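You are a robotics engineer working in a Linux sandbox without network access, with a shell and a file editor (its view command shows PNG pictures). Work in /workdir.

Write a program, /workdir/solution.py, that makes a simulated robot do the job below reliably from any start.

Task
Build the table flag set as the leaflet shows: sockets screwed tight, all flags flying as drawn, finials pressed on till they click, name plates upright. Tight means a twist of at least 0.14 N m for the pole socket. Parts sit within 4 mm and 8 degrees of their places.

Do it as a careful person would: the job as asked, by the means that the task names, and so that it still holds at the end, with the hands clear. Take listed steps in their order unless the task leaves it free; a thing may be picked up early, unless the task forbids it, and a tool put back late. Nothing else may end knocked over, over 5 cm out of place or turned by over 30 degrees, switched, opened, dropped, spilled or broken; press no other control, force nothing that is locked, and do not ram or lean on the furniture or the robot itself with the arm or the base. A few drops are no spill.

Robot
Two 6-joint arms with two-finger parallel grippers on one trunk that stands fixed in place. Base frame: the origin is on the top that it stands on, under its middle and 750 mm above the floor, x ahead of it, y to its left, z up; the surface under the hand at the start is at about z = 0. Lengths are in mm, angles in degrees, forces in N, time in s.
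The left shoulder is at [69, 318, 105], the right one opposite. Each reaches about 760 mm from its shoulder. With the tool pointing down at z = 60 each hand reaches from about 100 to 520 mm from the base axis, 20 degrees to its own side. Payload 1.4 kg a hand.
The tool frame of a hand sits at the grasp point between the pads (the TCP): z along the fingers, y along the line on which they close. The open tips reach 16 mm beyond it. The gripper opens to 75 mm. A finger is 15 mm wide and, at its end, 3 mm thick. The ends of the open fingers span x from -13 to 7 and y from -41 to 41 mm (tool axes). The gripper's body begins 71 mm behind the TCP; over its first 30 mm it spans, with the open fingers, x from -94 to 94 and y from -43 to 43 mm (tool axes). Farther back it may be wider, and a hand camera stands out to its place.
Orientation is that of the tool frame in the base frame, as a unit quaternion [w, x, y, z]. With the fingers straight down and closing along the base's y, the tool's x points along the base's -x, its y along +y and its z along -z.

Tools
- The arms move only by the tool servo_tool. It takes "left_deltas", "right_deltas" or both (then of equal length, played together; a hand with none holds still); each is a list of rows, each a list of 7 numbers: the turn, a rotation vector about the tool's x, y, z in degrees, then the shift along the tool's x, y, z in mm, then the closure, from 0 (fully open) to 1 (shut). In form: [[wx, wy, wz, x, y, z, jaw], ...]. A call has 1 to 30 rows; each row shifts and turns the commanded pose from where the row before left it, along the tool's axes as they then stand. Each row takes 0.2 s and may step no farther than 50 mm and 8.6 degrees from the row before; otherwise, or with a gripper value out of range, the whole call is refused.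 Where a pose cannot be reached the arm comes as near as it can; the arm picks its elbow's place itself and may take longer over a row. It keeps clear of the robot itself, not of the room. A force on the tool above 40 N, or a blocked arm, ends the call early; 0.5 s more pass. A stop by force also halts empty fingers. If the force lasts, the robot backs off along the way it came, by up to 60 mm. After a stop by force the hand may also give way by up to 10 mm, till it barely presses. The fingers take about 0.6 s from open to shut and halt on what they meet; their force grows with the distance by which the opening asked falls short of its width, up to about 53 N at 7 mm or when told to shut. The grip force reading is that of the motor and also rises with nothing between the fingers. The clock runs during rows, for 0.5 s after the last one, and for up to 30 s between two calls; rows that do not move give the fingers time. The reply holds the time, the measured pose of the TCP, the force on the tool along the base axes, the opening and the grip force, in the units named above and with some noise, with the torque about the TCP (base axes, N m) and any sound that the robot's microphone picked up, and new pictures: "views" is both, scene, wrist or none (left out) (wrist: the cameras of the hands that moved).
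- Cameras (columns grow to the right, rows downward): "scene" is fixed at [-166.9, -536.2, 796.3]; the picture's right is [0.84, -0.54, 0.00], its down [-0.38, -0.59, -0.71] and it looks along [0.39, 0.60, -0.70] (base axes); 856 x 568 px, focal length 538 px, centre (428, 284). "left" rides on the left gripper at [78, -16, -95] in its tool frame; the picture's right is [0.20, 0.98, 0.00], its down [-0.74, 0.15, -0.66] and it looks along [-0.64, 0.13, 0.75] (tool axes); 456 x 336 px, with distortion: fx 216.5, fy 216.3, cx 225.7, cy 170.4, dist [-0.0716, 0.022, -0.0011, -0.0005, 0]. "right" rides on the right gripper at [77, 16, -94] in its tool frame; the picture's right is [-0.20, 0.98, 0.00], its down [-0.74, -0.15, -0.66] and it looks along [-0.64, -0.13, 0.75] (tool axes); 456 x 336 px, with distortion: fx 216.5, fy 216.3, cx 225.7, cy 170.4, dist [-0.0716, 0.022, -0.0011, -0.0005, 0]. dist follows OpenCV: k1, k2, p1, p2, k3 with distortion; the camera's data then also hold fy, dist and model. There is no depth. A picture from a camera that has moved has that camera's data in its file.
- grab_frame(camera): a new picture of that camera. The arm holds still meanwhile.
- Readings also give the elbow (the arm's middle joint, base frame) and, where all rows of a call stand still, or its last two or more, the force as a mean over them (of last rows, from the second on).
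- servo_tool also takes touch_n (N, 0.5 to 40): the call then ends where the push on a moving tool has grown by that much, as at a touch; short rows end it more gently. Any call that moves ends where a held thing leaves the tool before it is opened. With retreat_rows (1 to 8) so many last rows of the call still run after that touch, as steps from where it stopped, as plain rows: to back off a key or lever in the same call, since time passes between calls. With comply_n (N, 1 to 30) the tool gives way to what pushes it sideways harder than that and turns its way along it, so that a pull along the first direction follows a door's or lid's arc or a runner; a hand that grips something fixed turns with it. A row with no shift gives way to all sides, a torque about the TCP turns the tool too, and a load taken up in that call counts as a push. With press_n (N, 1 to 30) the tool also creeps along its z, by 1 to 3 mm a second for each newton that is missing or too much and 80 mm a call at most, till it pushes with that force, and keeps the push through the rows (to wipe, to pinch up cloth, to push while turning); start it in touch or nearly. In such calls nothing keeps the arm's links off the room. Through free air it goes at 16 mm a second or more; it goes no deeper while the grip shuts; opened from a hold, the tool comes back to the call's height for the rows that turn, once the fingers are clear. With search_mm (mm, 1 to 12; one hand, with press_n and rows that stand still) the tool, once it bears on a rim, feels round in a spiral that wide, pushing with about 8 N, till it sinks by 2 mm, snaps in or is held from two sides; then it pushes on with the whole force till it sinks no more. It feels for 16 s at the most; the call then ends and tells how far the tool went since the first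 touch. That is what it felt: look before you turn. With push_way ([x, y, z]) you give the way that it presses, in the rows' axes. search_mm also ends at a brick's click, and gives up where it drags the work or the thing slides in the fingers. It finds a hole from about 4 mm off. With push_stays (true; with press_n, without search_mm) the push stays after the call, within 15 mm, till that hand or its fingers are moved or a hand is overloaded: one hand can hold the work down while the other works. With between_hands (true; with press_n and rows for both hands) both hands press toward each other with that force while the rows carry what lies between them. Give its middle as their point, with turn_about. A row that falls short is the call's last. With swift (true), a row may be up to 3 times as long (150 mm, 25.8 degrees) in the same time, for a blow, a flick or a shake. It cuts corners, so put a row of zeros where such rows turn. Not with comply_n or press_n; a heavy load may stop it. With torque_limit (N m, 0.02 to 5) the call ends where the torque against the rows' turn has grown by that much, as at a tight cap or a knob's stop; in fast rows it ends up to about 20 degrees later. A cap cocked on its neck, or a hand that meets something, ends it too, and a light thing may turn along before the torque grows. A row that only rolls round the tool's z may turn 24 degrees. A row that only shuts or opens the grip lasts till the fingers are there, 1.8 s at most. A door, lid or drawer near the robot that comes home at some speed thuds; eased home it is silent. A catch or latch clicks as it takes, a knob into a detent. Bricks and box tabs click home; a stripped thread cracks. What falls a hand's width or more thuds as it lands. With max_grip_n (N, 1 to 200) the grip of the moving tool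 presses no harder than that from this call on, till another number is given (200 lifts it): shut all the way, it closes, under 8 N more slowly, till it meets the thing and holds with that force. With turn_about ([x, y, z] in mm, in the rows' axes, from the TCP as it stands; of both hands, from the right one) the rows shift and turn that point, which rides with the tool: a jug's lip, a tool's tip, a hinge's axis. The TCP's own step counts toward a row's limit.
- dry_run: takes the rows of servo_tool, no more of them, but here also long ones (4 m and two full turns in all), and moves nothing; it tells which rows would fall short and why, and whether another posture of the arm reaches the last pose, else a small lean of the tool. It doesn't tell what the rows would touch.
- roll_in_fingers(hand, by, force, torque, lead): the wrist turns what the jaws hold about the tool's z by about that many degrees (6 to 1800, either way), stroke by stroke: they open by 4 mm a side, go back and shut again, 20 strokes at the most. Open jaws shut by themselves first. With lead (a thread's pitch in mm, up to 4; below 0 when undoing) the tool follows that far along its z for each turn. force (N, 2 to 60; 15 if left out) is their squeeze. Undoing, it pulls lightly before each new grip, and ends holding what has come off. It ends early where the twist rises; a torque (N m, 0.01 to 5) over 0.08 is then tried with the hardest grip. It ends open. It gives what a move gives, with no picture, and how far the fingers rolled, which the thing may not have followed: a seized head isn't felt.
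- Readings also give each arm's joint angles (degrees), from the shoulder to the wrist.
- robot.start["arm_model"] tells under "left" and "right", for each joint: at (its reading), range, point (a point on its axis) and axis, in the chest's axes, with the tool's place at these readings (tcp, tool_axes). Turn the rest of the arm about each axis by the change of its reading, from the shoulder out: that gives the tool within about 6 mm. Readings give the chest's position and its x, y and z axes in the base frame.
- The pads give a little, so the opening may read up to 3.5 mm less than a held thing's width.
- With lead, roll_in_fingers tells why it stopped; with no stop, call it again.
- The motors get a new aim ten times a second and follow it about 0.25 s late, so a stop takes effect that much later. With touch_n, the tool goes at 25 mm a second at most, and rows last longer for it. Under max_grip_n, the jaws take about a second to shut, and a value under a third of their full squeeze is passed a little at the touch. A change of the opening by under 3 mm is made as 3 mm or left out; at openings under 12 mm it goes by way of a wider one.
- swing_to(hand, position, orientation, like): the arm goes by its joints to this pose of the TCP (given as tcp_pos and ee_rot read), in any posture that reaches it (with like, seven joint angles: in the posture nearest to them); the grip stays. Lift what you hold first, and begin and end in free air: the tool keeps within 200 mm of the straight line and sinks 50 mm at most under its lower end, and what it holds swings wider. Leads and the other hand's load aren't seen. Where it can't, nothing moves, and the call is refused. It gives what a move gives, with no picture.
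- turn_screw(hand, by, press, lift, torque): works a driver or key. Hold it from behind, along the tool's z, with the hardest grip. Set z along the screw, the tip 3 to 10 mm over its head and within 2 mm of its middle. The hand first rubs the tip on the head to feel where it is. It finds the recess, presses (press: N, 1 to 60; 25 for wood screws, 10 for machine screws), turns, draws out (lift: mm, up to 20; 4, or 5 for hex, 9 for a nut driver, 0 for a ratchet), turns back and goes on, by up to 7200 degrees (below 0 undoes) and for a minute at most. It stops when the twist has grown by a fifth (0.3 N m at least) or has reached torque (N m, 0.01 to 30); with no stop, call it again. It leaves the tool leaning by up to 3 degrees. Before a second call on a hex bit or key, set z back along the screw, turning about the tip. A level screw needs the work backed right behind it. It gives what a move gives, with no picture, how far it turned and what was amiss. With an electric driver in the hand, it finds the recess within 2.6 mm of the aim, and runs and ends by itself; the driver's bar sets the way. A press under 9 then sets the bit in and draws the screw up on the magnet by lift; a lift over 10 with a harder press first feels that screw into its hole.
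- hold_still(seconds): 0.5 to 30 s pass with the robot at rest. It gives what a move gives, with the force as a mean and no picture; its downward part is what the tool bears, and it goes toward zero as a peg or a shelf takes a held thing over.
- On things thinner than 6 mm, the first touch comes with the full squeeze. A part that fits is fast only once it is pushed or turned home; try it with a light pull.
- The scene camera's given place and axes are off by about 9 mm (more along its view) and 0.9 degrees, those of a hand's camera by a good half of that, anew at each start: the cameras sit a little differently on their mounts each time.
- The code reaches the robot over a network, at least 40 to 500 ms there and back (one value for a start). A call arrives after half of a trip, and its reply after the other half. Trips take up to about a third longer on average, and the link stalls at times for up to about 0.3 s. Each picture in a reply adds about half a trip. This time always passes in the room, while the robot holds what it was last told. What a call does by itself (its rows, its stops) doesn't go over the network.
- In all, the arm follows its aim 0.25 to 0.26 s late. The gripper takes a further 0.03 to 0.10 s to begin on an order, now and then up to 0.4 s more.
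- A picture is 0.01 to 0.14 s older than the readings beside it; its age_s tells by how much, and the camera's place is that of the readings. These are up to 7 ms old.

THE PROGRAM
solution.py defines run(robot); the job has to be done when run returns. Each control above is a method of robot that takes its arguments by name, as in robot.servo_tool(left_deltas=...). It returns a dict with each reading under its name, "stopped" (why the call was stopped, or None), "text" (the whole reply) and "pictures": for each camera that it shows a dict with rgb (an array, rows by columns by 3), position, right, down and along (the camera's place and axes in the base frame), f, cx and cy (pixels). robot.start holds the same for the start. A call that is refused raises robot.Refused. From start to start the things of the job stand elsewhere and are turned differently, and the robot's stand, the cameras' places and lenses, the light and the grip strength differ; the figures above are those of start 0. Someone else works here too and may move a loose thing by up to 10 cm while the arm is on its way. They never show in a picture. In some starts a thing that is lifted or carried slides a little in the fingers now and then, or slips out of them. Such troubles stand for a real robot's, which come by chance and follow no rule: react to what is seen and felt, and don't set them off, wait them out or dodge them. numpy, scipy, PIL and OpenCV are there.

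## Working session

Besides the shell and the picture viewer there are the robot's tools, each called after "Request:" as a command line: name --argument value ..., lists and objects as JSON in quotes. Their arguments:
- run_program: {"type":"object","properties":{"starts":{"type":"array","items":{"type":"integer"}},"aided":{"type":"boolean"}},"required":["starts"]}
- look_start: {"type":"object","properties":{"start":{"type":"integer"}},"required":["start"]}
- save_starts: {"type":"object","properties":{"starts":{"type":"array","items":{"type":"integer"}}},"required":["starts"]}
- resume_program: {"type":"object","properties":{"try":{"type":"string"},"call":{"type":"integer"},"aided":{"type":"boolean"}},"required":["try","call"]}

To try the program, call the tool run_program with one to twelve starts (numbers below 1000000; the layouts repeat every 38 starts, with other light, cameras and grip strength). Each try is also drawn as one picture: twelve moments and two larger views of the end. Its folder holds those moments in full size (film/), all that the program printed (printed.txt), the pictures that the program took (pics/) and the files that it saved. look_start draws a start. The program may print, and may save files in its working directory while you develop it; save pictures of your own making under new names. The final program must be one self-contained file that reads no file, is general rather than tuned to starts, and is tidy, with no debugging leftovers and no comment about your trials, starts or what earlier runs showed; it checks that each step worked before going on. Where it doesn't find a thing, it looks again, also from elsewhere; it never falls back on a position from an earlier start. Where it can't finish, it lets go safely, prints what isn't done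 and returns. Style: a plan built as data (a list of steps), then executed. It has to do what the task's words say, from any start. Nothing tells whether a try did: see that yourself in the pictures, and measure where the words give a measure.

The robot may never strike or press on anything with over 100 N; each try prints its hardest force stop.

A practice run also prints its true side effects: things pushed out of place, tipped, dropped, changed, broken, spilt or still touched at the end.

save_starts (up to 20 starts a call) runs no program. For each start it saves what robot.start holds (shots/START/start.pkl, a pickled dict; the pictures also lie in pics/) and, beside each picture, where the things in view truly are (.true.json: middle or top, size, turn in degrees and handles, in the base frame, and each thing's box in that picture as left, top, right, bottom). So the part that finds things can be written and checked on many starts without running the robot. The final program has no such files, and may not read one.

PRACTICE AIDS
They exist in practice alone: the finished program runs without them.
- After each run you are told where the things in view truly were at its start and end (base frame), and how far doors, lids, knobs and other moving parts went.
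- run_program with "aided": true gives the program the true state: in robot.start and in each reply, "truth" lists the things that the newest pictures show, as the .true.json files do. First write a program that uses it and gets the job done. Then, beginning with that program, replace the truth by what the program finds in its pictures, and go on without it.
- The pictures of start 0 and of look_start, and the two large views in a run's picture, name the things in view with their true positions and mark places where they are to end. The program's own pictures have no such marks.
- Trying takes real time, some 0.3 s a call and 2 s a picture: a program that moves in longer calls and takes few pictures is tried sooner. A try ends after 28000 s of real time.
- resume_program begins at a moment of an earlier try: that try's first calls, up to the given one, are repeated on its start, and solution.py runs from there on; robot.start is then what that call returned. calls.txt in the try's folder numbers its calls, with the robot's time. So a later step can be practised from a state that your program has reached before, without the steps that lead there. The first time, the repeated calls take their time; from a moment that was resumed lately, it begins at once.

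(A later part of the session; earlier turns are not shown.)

```bash
cd /workdir; cat > e19.py <<'EOF'
from ed import *
sub('f_arm','''    def push_offset(self, q, force):
        """What to add to the joint aims for the fingertips to push straight down with a force."""
        frames = self.frames(q)
        return joint_torques(frames, carry(frames[..., 6, :, :], [(0, 0, 9)])[..., 0, :], -force * UP) / STIFFNESS
''','''    def push_offset(self, q, force, way=-UP):
        """What to add to the joint aims for the fingertips to push with a force, straight down or another way."""
        frames = self.frames(q)
        return joint_torques(frames, carry(frames[..., 6, :, :], [(0, 0, 9)])[..., 0, :], force * way) / STIFFNESS
''')
sub('p_flags','''PULL = 110.0  # how far a hand draws one flag from another; most of it only bends the soft arms
''','''PULL, TUGS, ROCKING = 70.0, (8, 16, 23, 29), 16.0  # the room, the forces and the degrees to and fro for drawing one flag from another
''')
between('p_flags','def way_out(flag, other):','def untangle_flags','''def junction(flag, other):
    """Where two flags are stuck together, as a frame whose y is square to the cloth that sticks in a sleeve."""
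    spots = np.column_stack(grid(np.linspace(7, 91, 43), [0], np.linspace(2, 58, 29)))
    gaps = [FLAGS[0].solids[0].distance(carry(inverse(two.pose) @ one.pose, spots)) for one, two in ((flag, other), (other, flag))]
    cloth, gaps = min(zip((flag, other), gaps), key=lambda pair: np.sort(pair[1])[:20].sum())
    return cloth.pose @ shift(*spots[gaps < max(gaps.min(), 0) + 1].mean(0))


def way_out(flag, other, handy=np.zeros(3)):
    """The direction, in a flag's frame and along the cloth that is stuck, in which it soon comes free of another; best near a handy one."""
    ways = (junction(flag, other) @ turn(Y, np.arange(0, 360, 10)))[:, :3, X]
    stuck = wedging(pose(position=ways[:, None] * np.arange(100, -1, -4)[:, None]) @ flag.pose, other) > -3
    return ways[(stuck.argmax(1) + ways @ (3 * unit(flag.middle() - other.middle()) + 12 * handy)).argmax()] @ flag.pose[:3, :3]


def grip_against(way):
    """The move of an errand that wants a thing in a hand which can draw it that way, in the thing's frame, along its fingers."""
    return lambda arm, grips, grasps, costs: any_grip(arm, grips, grasps, costs + 5 * (1 + grasps[:, :3, Z] @ way))


def tug(giver, taker, way):
    """Has two hands draw their flags apart ever harder, one of them rocking its flag; tells whether they came apart."""
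    hands, joint = (giver, taker), junction(taker.held, giver.held)
    starts = [hand.tool for hand in hands]

    def bear(hand, force, tool):
        posture = hand.postures(tool)
        aim = hand.build.read_joints(posture, 0) + hand.push_offset(posture, force, way)
        hand.servo(np.linspace(hand.aim, aim, int(np.abs(aim - hand.aim).max() / 2.5) + 3)[1:])
        return (taker.tool - starts[1] - giver.tool + starts[0])[:3, 3] @ way

    parted = False
    for hand in hands:
        hand.set_opening(0, max_grip_n=200)
    try:
        for force, angle in itertools.product(TUGS, ROCKING * np.array([0, 1, -1, 1, -1, 1, -1, 0])):
            if angle == 0:
                bear(giver, -force, starts[0])
            apart = bear(taker, force, joint @ turn(Y, angle) @ inverse(joint) @ starts[1])
            print(f"    tug {force} {angle} apart {apart:.1f}", untwist(inverse(joint) @ starts[0] @ inverse(giver.tool) @ taker.tool @ inverse(starts[1]) @ joint), giver.force, taker.force, giver.width, taker.width)
            if angle == 0:
                taker.look(), giver.look()
            parted = apart > 45
            if parted:
                break
    finally:
        for hand, start, side in zip(hands, starts, (0, 1)):
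            bear(hand, 0, shift(*PULL * way * side * parted) @ start)
    return parted


def pull_apart(cell, knot):
    """Lifts flags that are stuck together, passes them on till a hand has a firm grip on the midmost, and pulls the others off it."""
    poses, links = {flag: flag.pose for flag in knot}, {flag: len(stuck_to(flag, knot)) for flag in knot}
    first = easiest(cell, [Errand(flag, FLAG_GRIPS[:3], 40, grip_against(way_out(flag, stuck_to(flag, knot)[0]))) for flag in knot])
    arm = fetch(cell, first.thing.kind, lambda *_: first, None).arm
    while len(poses) > 1:
        arm.riders = {flag: inverse(poses[arm.held]) @ at for flag, at in poses.items() if flag is not arm.held}
        arm.set_opening(0)
        midmost, taker = links[arm.held] >= len(poses) - 1, cell.other(arm)
        flag = (min if midmost else max)(arm.riders, key=links.get)
        way = way_out(flag, arm.held, arm.tool[:3, Z])
        pulls = midmost and arm.grips is not PINCH_GRIPS
        print("    tangle", arm.name, arm.held.kind.name, flag.kind.name, pulls, way, flag.pose[:3, :3] @ way @ arm.tool[:3, :3])
        meet(cell, arm, Errand(flag, (CLOTH_GRIPS, SLEEVE_GRIPS), 0, grip_against(way)), PULL * way * pulls)
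        if not pulls:
            arm.riders, taker.riders = {}, {other: inverse(poses[flag]) @ at for other, at in poses.items() if other is not flag}
            hand_over(cell, arm)
            arm = taker
            continue
        riders, arm.riders = arm.riders, {other: at for other, at in arm.riders.items() if other is not flag}
        try:
            if not tug(arm, taker, flag.pose[:3, :3] @ way):
                raise Trouble("the flags don't come apart")
        except Trouble:
            let_go(taker)
            arm.riders = riders
            withdraw(taker, 50)
            cell.park(taker)
            raise
        del poses[flag]
        cell.busy = None
        check_grip(taker)
        put_away(cell, taker)
    put_away(cell, arm)


''')
EOF
python e19.py; cat fake.py | head -50; cat t67.py
```

```text
# a kinematic stand-in for the robot (no contacts), to try code paths offline from a checkpoint
import build; build.build((),'S.py')
from off import *
import S,copy
RGB={'mahogany':(95,50,40),'brass':(170,125,35),'steel':(135,135,138),'wood':(185,155,105),'pale':(200,200,195),'sleeve':(200,200,195),'red':(170,25,25),'blue':(25,45,130),'black':(20,20,20),'grey':(105,110,115),'grip':(45,45,45),None:(150,130,100)}
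class Fake:
    class Refused(Exception): pass
    def __init__(s,cell):
        s.cell=cell; s.n=0; s.clock=0; s.rng=np.random.default_rng(0); s.shots=[]; s.slide=None
        s.world=[Thing(t.kind,t.pose.copy()) for t in cell.things[3:] if t is not UNSEEN and t.kind.name!='leaflet']
        s.cmd={a.name:links(a.stated_root,a.aim)[6] for a in cell.arms}; s.q={a.name:a.read.copy() for a in cell.arms}; s.way={a.name:a.way.copy() for a in cell.arms}
        s.w={a.name:a.width for a in cell.arms}; s.held={a.name:None for a in cell.arms}; s.err={a.name:np.eye(4) for a in cell.arms}; s.faces={}
        cell.robot=s
        for a in cell.arms:
            a.robot=s
            if a.held: t=min(s.world,key=lambda t:np.abs(t.pose-a.held.pose).sum()); s.held[a.name]=(t,inverse(s.tool(a))@t.pose)
    def tool(s,a): return s.err[a.name]@a.frames(a.build.true_joints(s.q[a.name],s.way[a.name]))[6]
    def reply(s,**k):
        r=dict(clock=s.clock,stopped=None,text='',heard='snap',**k); s.n+=1
        for a in s.cell.arms:
            q,m,n=s.q[a.name],-a.side,a.name
            r.update({n+'_joint angles':[m*q[0],q[1],0,q[2],q[3],m*q[4]+90,m*q[5]],n+'_tcp_pos':links(a.stated_root,q)[6,:3,3],n+'_gripper_width':s.w[n],n+'_wrist_force':[0,0,0],n+'_wrist_torque':[0,0,0],n+'_grasp_force':0})
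        return r
    def move(s,a):
        n=a.name; aim=solve_joints(a.stated_root,s.cmd[n]); assert np.isfinite(aim).all(); f=friction(aim); new=np.clip(s.q[n],aim-f,aim+f)
        s.way[n]=np.clip(s.way[n]+(new-s.q[n])/.15,-1,1); s.q[n]=new
        if s.held[n]: s.held[n][0].pose=s.tool(a)@s.held[n][1]
    def dry_run(s,**k): return dict(text='')
    def swing_to(s,hand,position,orientation,like):
        a=next(a for a in s.cell.arms if a.name==hand); s.cmd[hand]=pose(Rotation.from_quat(np.roll(orientation,-1)).as_matrix(),position); s.move(a); s.clock+=1.5; return s.reply()
    def servo_tool(s,views=None,**k):
        a=next(a for a in s.cell.arms if a.name+'_deltas' in k); n=a.name; rows=k[n+'_deltas']; s.clock+=.2*len(rows)+.9
        for row in rows:
            s.cmd[n]=twist(untwist(s.cmd[n]@twist(row[3:6]+row[:3]))); s.move(a); w=75*(1-row[6])
            if w==0 and not s.held[n] and s.w[n]>1:
                pad=carry(s.tool(a),[(-2,0,8)]); t=min((t for t in s.world if t.kind in PARTS),key=lambda t:t.distance(pad)[0])
                if t.distance(pad)[0]<3:
                    at=inverse(s.tool(a))@t.pose
                    if s.slide is not None: at=shift(-2,0,7)@twist(s.slide)@shift(2,0,-7)@at
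                    s.held[n]=(t,at); s.w[n]=a.grips.width if 0 else {POLE:7.1,SOCKET:17,FINIAL:14.5}.get(t.kind,3.5 if t.kind in PLATES else 14)
            if w>0: s.held[n]=None
            if not s.held[n]: s.w[n]=w
        return s.reply(pictures={n:s.picture(a)} if views else {})
    def picture(s,a):
        cam=inverse(s.tool(a)@a.build.camera); im=np.full((336*2,456*2,3),160,np.uint8); items=[p for t in s.world for p in t.pieces()]
        for b in s.cell.arms: items+=gripper_pieces(s.tool(b),s.w[b.name])
        def order(p): mid=carry(p[1],[p[0].middle])[0]; return -length(carry(cam,[mid])[0])-1000*(p[0].radius>95 and p[0].high[2]<25)
        for solid,T in sorted(items,key=order):
            if solid is PALM: continue
            if id(solid) not in s.faces: h=ConvexHull(solid.corners); s.faces[id(solid)]=(h.simplices,h.equations[:,:3])
from fake import *
import sys
from mont import mont
ims=[]
for a in sys.argv[1:]:
    run,ck,k=a.split(':'); cell,R=start(run[:3]+'_start'+run[3:],int(ck))
    try: place_pole(cell,int(k))
    except Trouble as t: print(t)
    ims+=[R.shots[j] for j in (6,8,-2,-1)]
cv2.imwrite('v/a.png',mont([cv2.resize(i[::-1,::-1,::-1],(304,224)) for i in ims],4))
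```

```bash
cd /workdir; cat > t83.py <<'EOF'
from fake import *
import sys
run,ck=sys.argv[1],int(sys.argv[2]); cell,R=start(run,ck)
W=[t for t in R.world if t.kind in FLAGS]; knot=[f for f in W if stuck_to(f,W)]
_move=Fake.move
def move(s,a):
    h=s.held[a.name]; both=all(s.held.values())
    if h and h[0] in knot and not both:
        before=h[0].pose.copy(); _move(s,a)
        for f in knot:
            if f is not h[0]: f.pose=twist(untwist(h[0].pose@inverse(before)@f.pose))
    else: _move(s,a)
Fake.move=move
_servo=Fake.servo_tool
def servo(s,**k):
    r=_servo(s,**k)
    for a in s.cell.arms:
        if s.held[a.name] and a.grips is CLOTH_GRIPS or s.held[a.name] and s.held[a.name][0].kind in FLAGS and length(inverse(s.held[a.name][1])[:2,3])>22: s.w[a.name]=r[a.name+'_gripper_width']=.8
    return r
Fake.servo_tool=servo
F=cell.all(*FLAGS)
try: pull_apart(cell,[f for f in F if stuck_to(f,F)])
except Trouble as t: print('TROUBLE',t)
print(R.n,R.clock)
EOF
python t83.py 037_start56 165 2>&1 | grep -v "line up" | cut -c1-170 | sed 's/  */ /g' | head -30;  python t83.py 037_start60 73 2>&1 | grep -v "line up" | cut -c1-170 | sed 's/  */ /g'| head -34
```

```text
 German flag scores 0.86 0.97 (known 0.86 0.97), 0.5 mm from where it was, lean 2
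 move: right cost 1.2 w 14.6 grasp at [ 1. 0.3 41.2] tilt 30 goal [0. 0. 0.] lean 0
 confirmed 0.60 0.84 [ 0.1 0. -0. -0.1 0. 0. ]
 flag board seen 0.80 1.00 [0.1 0.3 0.2] [-0.1 0.1 0.1]
 pick miss [ 0. 0.1 0. 0. -0. -0. ]
 in hand: width 14.0 support 0.64 n 145 [-0.5 0.1 0.2 0.1 0.9 -0. ] [0.2 0.2 0.9 0.2 0.4 0.1]
 flag board seen 0.72 0.87 [0.1 0.3 0.3] [-0.2 0. -0. ]
 move: right cost 0.3 w 14.6 grasp at [ 0.5 0.3 41.1] tilt 29 goal [0. 0. 0.] lean 0
 tangle right German flag office flag True [ 0. -0.9 -0.5] [0. 0.1 1. ]
 meet right 4.568929064711141 1.2 [55.8 -0. 40. ]
 in hand: width 14.0 support 0.66 n 143 [ 0.7 -0.1 -0. -0.2 -1.4 0.1] [0.2 0.2 0.9 0.2 0.4 0.1]
 offered 0.08 0.67 [ 1.5 1.1 1.9 0.4 -0. -0.8]
 pick miss [-0. 0. -0. 0. 0. -0.]
 tug 8 0.0 apart 43.0 [ 30.6 -2.1 -41.3 -8.5 -4. -4.7] [0 0 0] [0 0 0] 14 0.8
 tug 8 16.0 apart 49.0 [ 32.8 -6.3 -46. -8.7 11.5 -5.7] [0 0 0] [0 0 0] 14 0.8
 in hand: width 0.8 support 0.61 n 201 [-0.1 -0.2 -0.4 0.1 0.4 -0.1] [0.4 0.1 0.3 0.1 0.3 0.1]
 in hand: width 0.8 support 0.69 n 201 [ 0.1 0.1 0.1 -0.1 0.2 -0. ] [0.4 0.1 0.3 0.1 0.3 0.1]
 set down miss [ 0.1 0.1 0.3 -0. 0.1 0. ]
 in hand: width 14.0 support 0.75 n 144 [-0.3 0.1 0.1 0.2 0.8 -0.1] [0.2 0.2 0.9 0.2 0.4 0.1]
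 set down miss [ 0.1 -0.3 -0.2 -0. -0.2 0. ]
58 134.39999999999998
 Chinese flag scores 0.90 0.92 (known 0.90 0.92), 0.7 mm from where it was, lean 90
 move: right cost 12.1 w 14.6 grasp at [-4.3 13.3 20.9] tilt 80 goal [0. 0. 0.] lean 0
 confirmed 0.89 0.90 [-0.1 0.1 -0.2 -0. 0.3 0. ]
 flag board seen 0.10 1.00 [ 0.4 -0.2 -0.5] [-0.3 0. -0. ]
 pick miss [ 0.4 -0.8 -1. 0. -0.2 0. ]
 in hand: width 14.0 support 0.89 n 121 [-0.5 0.4 -0. -0.1 -0.1 0.2] [0.3 0.1 0.2 0.2 0.2 0.1]
 flag board seen 0.09 0.84 [ 0.4 0.1 -0.7] [-0.3 0. -0.1]
 move: right cost 5.6 w 14.6 grasp at [-3.7 12.9 20.2] tilt 80 goal [0. 0. 0.] lean 0
 tangle right Chinese flag German flag False [-0.2 -0. -1. ] [ 0.2 -0.9 0.3]
 meet right 5.374752744724149 1.2 [80. -0. 21.9]
 in hand: width 14.0 support 0.85 n 120 [ 0.4 0.2 0.2 0. 0. -0.1] [0.3 0.1 0.3 0.2 0.2 0.2]
 offered 0.62 0.85 [-0.8 0.7 0.6 0.3 0.1 -0.1]
 pick miss [ 0. 0.1 -0. 0. -0. 0. ]
 in hand: width 0.8 support 0.93 n 155 [ 0.2 -0.3 -1.2 -0.1 0.4 -0.2] [0.3 0.1 0.7 0.1 0.3 0.1]
 tangle left German flag Chinese flag True [-0.2 0. -1. ] [0.5 0. 0.9]
 meet left 2.0668112348391414 14.6 [-5.9 3.4 29.8]
 in hand: width 0.8 support 0.85 n 155 [ 0.1 0. 0.3 0. -0.1 0. ] [0.3 0.1 0.7 0.1 0.3 0.1]
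 offered 0.81 0.85 [ 0.8 -2.8 1.2 -0.6 -0.4 0.1]
 pick miss [-0. -0. 0. 0. -0. 0.]
 tug 8 0.0 apart 39.7 [ 15.8 -0. -45.5 10.2 1. 1.8] [0 0 0] [0 0 0] 0.8 14
 tug 8 16.0 apart 32.8 [ 14.1 12. -63.3 11.5 19.6 4.1] [0 0 0] [0 0 0] 0.8 14
 tug 8 -16.0 apart 58.3 [ 22.6 -9.3 -42.8 10.7 -16.8 1.7] [0 0 0] [0 0 0] 0.8 14
 in hand: width 14.0 support 0.95 n 164 [ 0.1 -0.1 -0.9 -0. -0.1 0. ] [0.2 0.1 0.4 0.1 0.2 0.1]
 in hand: width 14.0 support 0.78 n 163 [ 0.2 0. 0.3 -0.1 0. 0. ] [0.2 0.1 0.4 0.1 0.2 0.1]
 set down miss [ 0.4 -0.7 -0. -0.1 -0. -0.1]
 in hand: width 0.8 support 0.91 n 155 [ 0.3 0.1 0.7 0.1 -0.2 0.1] [0.3 0.1 0.7 0.1 0.3 0.1]
 set down miss [ 0.1 -0. 0.2 -0.1 0. 0. ]
79 192.1
```

```bash
cd /workdir; cat > e20.py <<'EOF'
from ed import *
sub('p_flags','''        return (taker.tool - starts[1] - giver.tool + starts[0])[:3, 3] @ way
''','''        return offset(starts[0] @ inverse(giver.tool) @ taker.tool @ inverse(starts[1]) @ joint, joint)[:3] @ way
''')
sub('p_flags','parted = apart > 45','parted = apart > 38')
EOF
python e20.py; sed -n 110,258p src/d_vision.py; python - <<'EOF'
from tt import *
import glob
for r in sorted(glob.glob('runs/03[67]_*')+glob.glob('runs/040_*')):
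    r=r[5:]
    try: cs=vcalls(r)
    except: continue
    seen={}
    for c in cs:
        for t in truth_at(r,c):
            if t['name']=='flag pole' and 60<t.get('tilt',0)<120 and t['centre'][2]<40: seen.setdefault((*map(int,t['centre']),int(t['yaw']),int(t['tilt'])),[]).append(c)
    if seen: print(r,[(k,v[0],v[-1]) for k,v in seen.items() if len(v)>3])
EOF
```

```text
    edges: np.ndarray = None
    strengths: np.ndarray = None


def trace(solids, T, view, blockers):
    """The part of the outline of solids at pose T that the view can show."""
    to_camera = inverse(view.camera) @ T
    found = []
    for index, solid in enumerate(solids):
        corners = carry(to_camera, solid.corners)
        if solid.colour is None or corners[:, 2].max() < 25:
            continue
        if corners[:, 2].min() < 20:
            corners = clip_near(corners)
        ring = corners[cv2.convexHull(to_pixels(corners).astype(np.float32), returnPoints=False)[:, 0]]
        flat = to_pixels(ring)
        sides = np.roll(flat, -1, 0) - flat
        ends = np.cumsum(length(sides))
        along = np.arange(0.7, ends[-1], np.clip(ends[-1] / 60, 1.5, 7))
        side = np.searchsorted(ends, along)
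        share = (1 - (ends[side] - along) / length(sides[side]))[:, None]
        pixels = flat[side] + share * sides[side]
        depth = 1 / ((1 - share) / ring[side, 2:] + share / np.roll(ring, -1, 0)[side, 2:])
        found.append(np.column_stack([pixels, depth, unit(sides[side])[:, ::-1] * (1, -1), np.full(len(side), index)]))
    found = np.concatenate(found + [np.zeros((0, 6))])
    found = found[(np.abs(found[:, :2] - CENTRE) < CENTRE - 3).all(1)]
    found = found[view.real[found[:, 1].astype(int), found[:, 0].astype(int)]]
    pixels, depth, normals, piece = found[:, :2], found[:, 2], found[:, 3:5], found[:, 5].astype(int)
    rays = to_rays(np.stack([pixels + 2.5 * normals, pixels - 2.5 * normals, pixels + 0.8 * normals]))
    keep = np.ones(len(found), bool)
    eye = inverse(to_camera)
    for index, solid in enumerate(solids):
        alike = np.array([other.colour == solid.colour != "rim" for other in solids])[piece]
        keep &= (solid.entry(eye[:3, 3], rays[2] @ eye[:3, :3].T) >= np.where(alike, np.inf, depth - 0.5)) | (piece == index)
    if keep.any():
        keep &= (view.depth(rays[:2], blockers) > depth - 2).all(0)
    return Outline(carry(eye, rays_at(pixels, depth)[keep]), pixels[keep], normals[keep], piece[keep])


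def rays_at(pixels, depth):
    return to_rays(pixels) * depth[:, None]


def clip_near(corners, near=20.0):
    """The corners of what is left of a convex piece beyond the camera's near plane."""
    front, behind = corners[corners[:, 2] >= near][:, None], corners[corners[:, 2] < near][None]
    cuts = front + (behind - front) * (front[..., 2:] - near) / (front[..., 2:] - behind[..., 2:])
    return np.concatenate([front[:, 0], cuts.reshape(-1, 3)])


def find_edges(outline, solids, view, reach):
    """Notes the four likeliest edges across each outline point, weighed by the colours beside them."""
    steps = np.arange(-reach - 3, reach + 3.1, 0.5)
    across = outline.pixels[:, None] + outline.normals[:, None] * steps[:, None]
    along = outline.normals[:, None, ::-1] * (0.8, -0.8)
    profile = sum(sample(view.rgb, across + k * along).astype(np.float32) for k in (-1, 0, 1)) / 3
    slope = length(profile[:, 7:-5] - profile[:, 5:-7])
    level = length(profile[:, 6:-6]) + 60
    strength = slope / (slope + 0.06 * level)
    colours = np.array([solid.colour or "" for solid in solids])[outline.piece]
    for colour in set(colours) & set(COLOURS):
        rows = colours == colour
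        share = likeness(profile[rows] * view.gains, colour)
        inside, outside = np.maximum(share[:, :-12], share[:, 3:-9]), (share[:, 12:] + share[:, 10:-2]) / 2
        strength[rows] *= (0.12 + 0.88 * inside) * (1 - (0 if colour == "pale" else 0.8) * outside)
    before, here, after = slope[:, :-2], slope[:, 1:-1], slope[:, 2:]
    peaks = np.where((here > before) & (here >= after), strength[:, 1:-1], 0)
    places = steps[7:-7] + 0.25 * (before - after) / np.minimum(before + after - 2 * here, -1e-6)
    best = np.argsort(-peaks, 1)[:, :4]
    outline.strengths = np.take_along_axis(peaks, best, 1)
    outline.edges = np.where(outline.strengths > 0, np.take_along_axis(places, best, 1), 0)


def outline_motion(outline, T, view, centre):
    """How far each outline point moves across its edge (pixels) for each part of a nudge of T round the centre."""
    world = carry(T, outline.points)
    local = carry(inverse(view.camera), world)
    pull = np.column_stack([outline.normals, -(outline.normals * local[:, :2]).sum(1) / local[:, 2]])
    pull = (pull * FOCAL / local[:, 2:]) @ view.camera[:3, :3].T
    return np.column_stack([pull, np.radians(np.cross(world - centre, pull))])


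@dataclass
class Fit:
    pose: np.ndarray
    support: float = 0.0
    count: int = 0
    spread: np.ndarray = None


def fit_outline(solids, start, views, slack, blockers=(), reaches=(6, 3, 2), prior=None, pivot=(0, 0, 0)):
    """Moves solids from the start pose till their outline lies on the pictures' edges.

    slack is how far (mm and degrees, outer axes, round the pivot) the pose may be from the prior.
    The fit's support is the share of the outline that lies on an edge."""
    T, prior, about = start, start if prior is None else prior, shift(*pivot)
    weights = np.concatenate([1 / np.asarray(slack, float) ** 2, np.repeat([1 / view.sway ** 2 for view in views], 3)])
    state, result = np.zeros(len(weights)), Fit(start, spread=np.asarray(slack, float))
    for reach in reaches:
        rows, edges, strengths = [], [], []
        for k, view in enumerate(views):
            outline = trace(solids, T, view, blockers)
            if len(outline.points) < 4:
                continue
            find_edges(outline, solids, view, reach + (1 if len(views) > 1 else 0))
            motion = outline_motion(outline, T, view, (T @ about)[:3, 3])
            rows.append(np.zeros((len(motion), len(weights))))
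            rows[-1][:, :6], rows[-1][:, 6 + 3 * k:9 + 3 * k] = motion, motion[:, :3]
            edges.append(outline.edges)
            strengths.append(outline.strengths)
        if not rows:
            return Fit(T, spread=result.spread)
        rows, edges, strengths = map(np.concatenate, (rows, edges, strengths))
        away = np.concatenate([offset(T @ about, prior @ about), np.zeros(3 * len(views))])
        state[:6] = 0
        for blur in np.geomspace(reach / 1.6, max(0.45, reach / 5), 6):
            belief = strengths * np.exp(-0.5 * ((edges - (rows @ state)[:, None]) / blur) ** 2)
            trust = belief.sum(1) / (belief.sum(1) + 0.15)
            target = (belief * edges).sum(1) / (belief.sum(1) + 1e-9)
            weighted = rows.T * (trust / (1.5 * blur) ** 2)
            normal = weighted @ rows + np.diag(weights)
            state = np.linalg.solve(normal, weighted @ target - weights * away)
        T = nudge(T @ about, state[:6]) @ inverse(about)
        close = (strengths * np.exp(-0.5 * ((edges - (rows @ state)[:, None]) / 0.8) ** 2)).max(1)
        result = Fit(T, float(np.minimum(close / 0.45, 1).mean()), len(rows), np.sqrt(np.diag(np.linalg.inv(normal))[:6]))
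    return result


def best_shift(solids, T, views, reach):
    """The pose moved, by up to reach and without turning, to where the outline of the solids lies best on the views' edges."""
    steps = np.arange(-reach, reach + 0.1, reach / 20)
    moves = np.column_stack(grid(steps, steps, steps))
    worth = -0.06 * (length(moves) / reach) ** 2
    for view in views:
        bare = copy.copy(view)
        bare.covers = []
        outline = trace(solids, T, bare, ())
        if len(outline.points) > 8:
            middle = carry(T, outline.points).mean(0)
            slides = view.pixels(middle + moves) - view.pixels([middle])
            span = int(min(np.abs(slides).max(), 40)) + 1
            pixels = outline.pixels[:, None] + np.column_stack(grid(*[np.arange(-span, span + 1)] * 2))[:, ::-1]
            across, along = (length(sample(view.rgb, pixels + way[:, None]).astype(np.float32) - sample(view.rgb, pixels - way[:, None]))
                             for way in (0.8 * outline.normals, outline.normals[:, ::-1] * (0.8, -0.8)))
            slope = np.maximum(across - along, 0)
            votes = (slope / (slope + 0.08 * (length(sample(view.rgb, pixels).astype(np.float32)) + 60)) - 0.2) * sample(view.open, pixels) / 255
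            scores = cv2.dilate(np.float32(votes.mean(0).reshape(2 * span + 1, -1)), np.ones((1 + 2 * (len(views) > 1),) * 2, np.uint8))
            worth += sample(cv2.GaussianBlur(scores, (0, 0), 0.6), (slides + span).reshape(len(steps), -1, 2)).ravel()
    return shift(*moves[worth.argmax()]) @ T
036_start49 [((377, -288, 17, -11, 96), 919, 933), ((274, -272, 18, -147, 96), 919, 933), ((169, -267, 16, -76, 97), 919, 933)]
036_start50 [((149, 97, 24, 3, 93), 880, 1192), ((359, 117, 24, 0, 93), 880, 890), ((253, 122, 16, -16, 98), 880, 890), ((252, 123, 16, -17, 98), 898, 908), ((358, 117, 23, 5, 93), 905, 924), ((252, 123, 16, -15, 98), 916, 1192), ((359, 120, 23, -20, 93), 932, 1021), ((358, 120, 23, -19, 94), 1028, 1104), ((358, 120, 23, -20, 94), 1109, 1192)]
036_start55 [((201, -22, 21, -171, 102), 573, 924)]
037_start64 [((275, 70, 29, -22, 100), 486, 851)]
040_start63 [((370, -4, 7, 140, 92), 437, 694), ((190, 218, 8, -29, 87), 465, 645), ((240, 196, 20, -152, 102), 673, 712), ((240, 197, 20, -152, 102), 723, 803)]
040_start67 [((404, 22, 29, 124, 95), 545, 653), ((404, 23, 29, 124, 95), 587, 606)]
040_start69 [((356, 105, 29, 108, 71), 445, 545), ((375, -26, 23, -72, 104), 528, 597)]
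040_start72 [((305, 161, 7, 57, 92), 355, 535)]
```

```bash
cd /workdir; cat > t84.py <<'EOF'
import build; build.build((),'S.py')
from vv import *
from tt import truth_at
ROD,COLLAR=lathe([(-79,3.2),(-78,3.85),(78,3.85),(79,3.2)],"steel"),lathe([(-2.1,6.4),(2.1,6.4)],"steel")
def collar_offset(T,views,blockers=()):
    views=[v.moved(inverse(T),0.05) for v in views]
    blockers=[(s,inverse(T)@P) for s,P in blockers]
    rod=fit_outline([ROD],np.eye(4),views,(1.5,1.5,4,1,1,.01),[(COLLAR,np.eye(4)),*blockers],(5,3,2))
    collar=fit_outline([COLLAR],rod.pose,views,(.3,.3,3,.1,.1,.01),[(ROD,rod.pose),*blockers],(5,3,2))
    return (inverse(rod.pose)@collar.pose)[2,3],np.hypot(rod.spread[2],collar.spread[2]),rod.support,collar.support
for r,lo,hi in (('040_start63',437,803),('040_start67',545,653),('040_start69',445,597),('036_start55',573,924),('037_start64',486,851),('040_start72',355,535)):
    out=[]
    for c in calls(r):
        if lo<=c<=hi:
            v=vload(r,c)
            for t in v.things:
                if t.kind is POLE and t is not v.held and 60<lean(t.pose)<120 and length(t.middle()-v.camera[:3,3])<300 and v.shows(carry(t.pose,[(0,0,0),(0,0,80),(0,0,158)]))>.9:
                    f=fit_thing(POLE,t.pose,[v],[],(1.5,)*6,(3,2))
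                    if f.support>.65:
                        d,s,a,b=collar_offset(f.pose@shift(z=79),[v])
                        tr=min((x for x in truth_at(r,c) if x['name']=='flag pole' and 'yaw' in x),key=lambda x:length(np.array(x['centre'])-t.middle()))
                        sign=np.sign(np.cos(np.radians(heading(f.pose,Z)-tr['yaw'])))
                        out.append(f"{d*sign:.1f}({s:.1f})"+('' if abs(np.cos(np.radians(heading(f.pose,Z)-tr['yaw'])))>.9 else f"?{wrap(heading(f.pose,Z)-tr['yaw']):.0f}"))
    print(r,*out[:40])
EOF
python t84.py
```

```text
040_start63 0.3(0.8)?89 -1.0(0.6)?66 1.6(0.4)?119 -0.5(0.6)?119 1.0(0.7)?120 1.3(1.0)?118 -1.5(0.7)?119 2.1(1.0)?120 1.4(0.6)?120 -1.7(0.7)?120
040_start67 -0.5(0.6)?-96 1.3(0.6)?-95 0.1(0.6)?-95 1.4(0.8)?-94
040_start69 1.1(0.6)?82 1.0(0.6)?82 2.6(0.7)?82 1.3(0.6)?82 0.3(0.9)?81 0.6(0.6)?83 2.4(1.4)?81 -0.1(0.6)?82 0.1(0.7)?-102 0.2(0.6)?-102 -1.8(0.7)?-101 0.0(0.5)?-101 -3.1(1.0)?-100 1.9(0.7)?-101
036_start55
037_start64
040_start72
```

```bash
cd /workdir && cp -r src src_041 && python build.py dev.py x3.py && wc -l src/*.py solution.py && cat x3.py
```

```text
   156 src/a_geometry.py
   159 src/b_shapes.py
    30 src/c_colours.py
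   258 src/d_vision.py
   177 src/e_calibration.py
   240 src/f_arm.py
   109 src/g_planning.py
    51 src/h_parts.py
   263 src/h_search.py
   202 src/i_cell.py
   148 src/j_moves.py
    78 src/k_stock.py
   528 src/l_handling.py
   185 src/m_fitting.py
   104 src/n_sockets.py
   200 src/o_poles.py
   249 src/p_flags.py
    57 src/q_finials.py
    55 src/r_plates.py
   100 src/s_plan.py
  3461 solution.py
  6810 total
_attempt=attempt
STATE=[]; LAST_STAGE=99
class Abort(BaseException): pass
CAP_CLOCK,CAP_TROUBLES=4800,14
def attempt(robot,text,action,*a):
    cell=CELL[0]; steps=STATE[0]; step=next((s for s in steps if s.text==text),None)
    if step:
        if cell.robot.n: checkpoint(cell,0,text,[(s.text,s.troubles,s.done) for s in steps])
        if cell.robot.last['clock']-STATE[1]>CAP_CLOCK or sum(s.troubles for s in steps)-STATE[2]>=CAP_TROUBLES: raise Abort
        print('##',text,step.troubles)
    def f(*a):
        try: action(*a)
        except Trouble: print('TROUBLE at call',cell.robot.n,[l for l in cell.robot.last['text'].split('\n') if l.startswith(('heard','stop'))]); raise
        except Exception: print('TROUBLE CRASH'); traceback.print_exc(file=sys.stdout); raise Trouble('crash')
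        finally: sys.stdout.flush()
    return _attempt(robot,text,f,*a)
def run(robot):
    real=sys.stdout; sys.stdout=open('out.txt','w')
    cell,i,state=begin(robot); steps=make_plan()
    for t,n,d in state or ():
        for s in steps:
            if s.text==t: s.troubles,s.done=n,d
    STATE.extend([steps,robot.start['clock'],sum(s.troubles for s in steps)])
    steps[:]=[s for s in steps if s.stage<=LAST_STAGE]
    try: carry_out(cell,steps); print('##','end'); clear_hands(cell)
    except Abort: print('## aborted')
    left=open_steps(cell,steps); print('the flag set is built' if not left else 'not done')
    finish(cell); sys.stdout.close(); sys.stdout=real
    print(len(left),'left;',sum(s.troubles for s in steps),'troubles')
```

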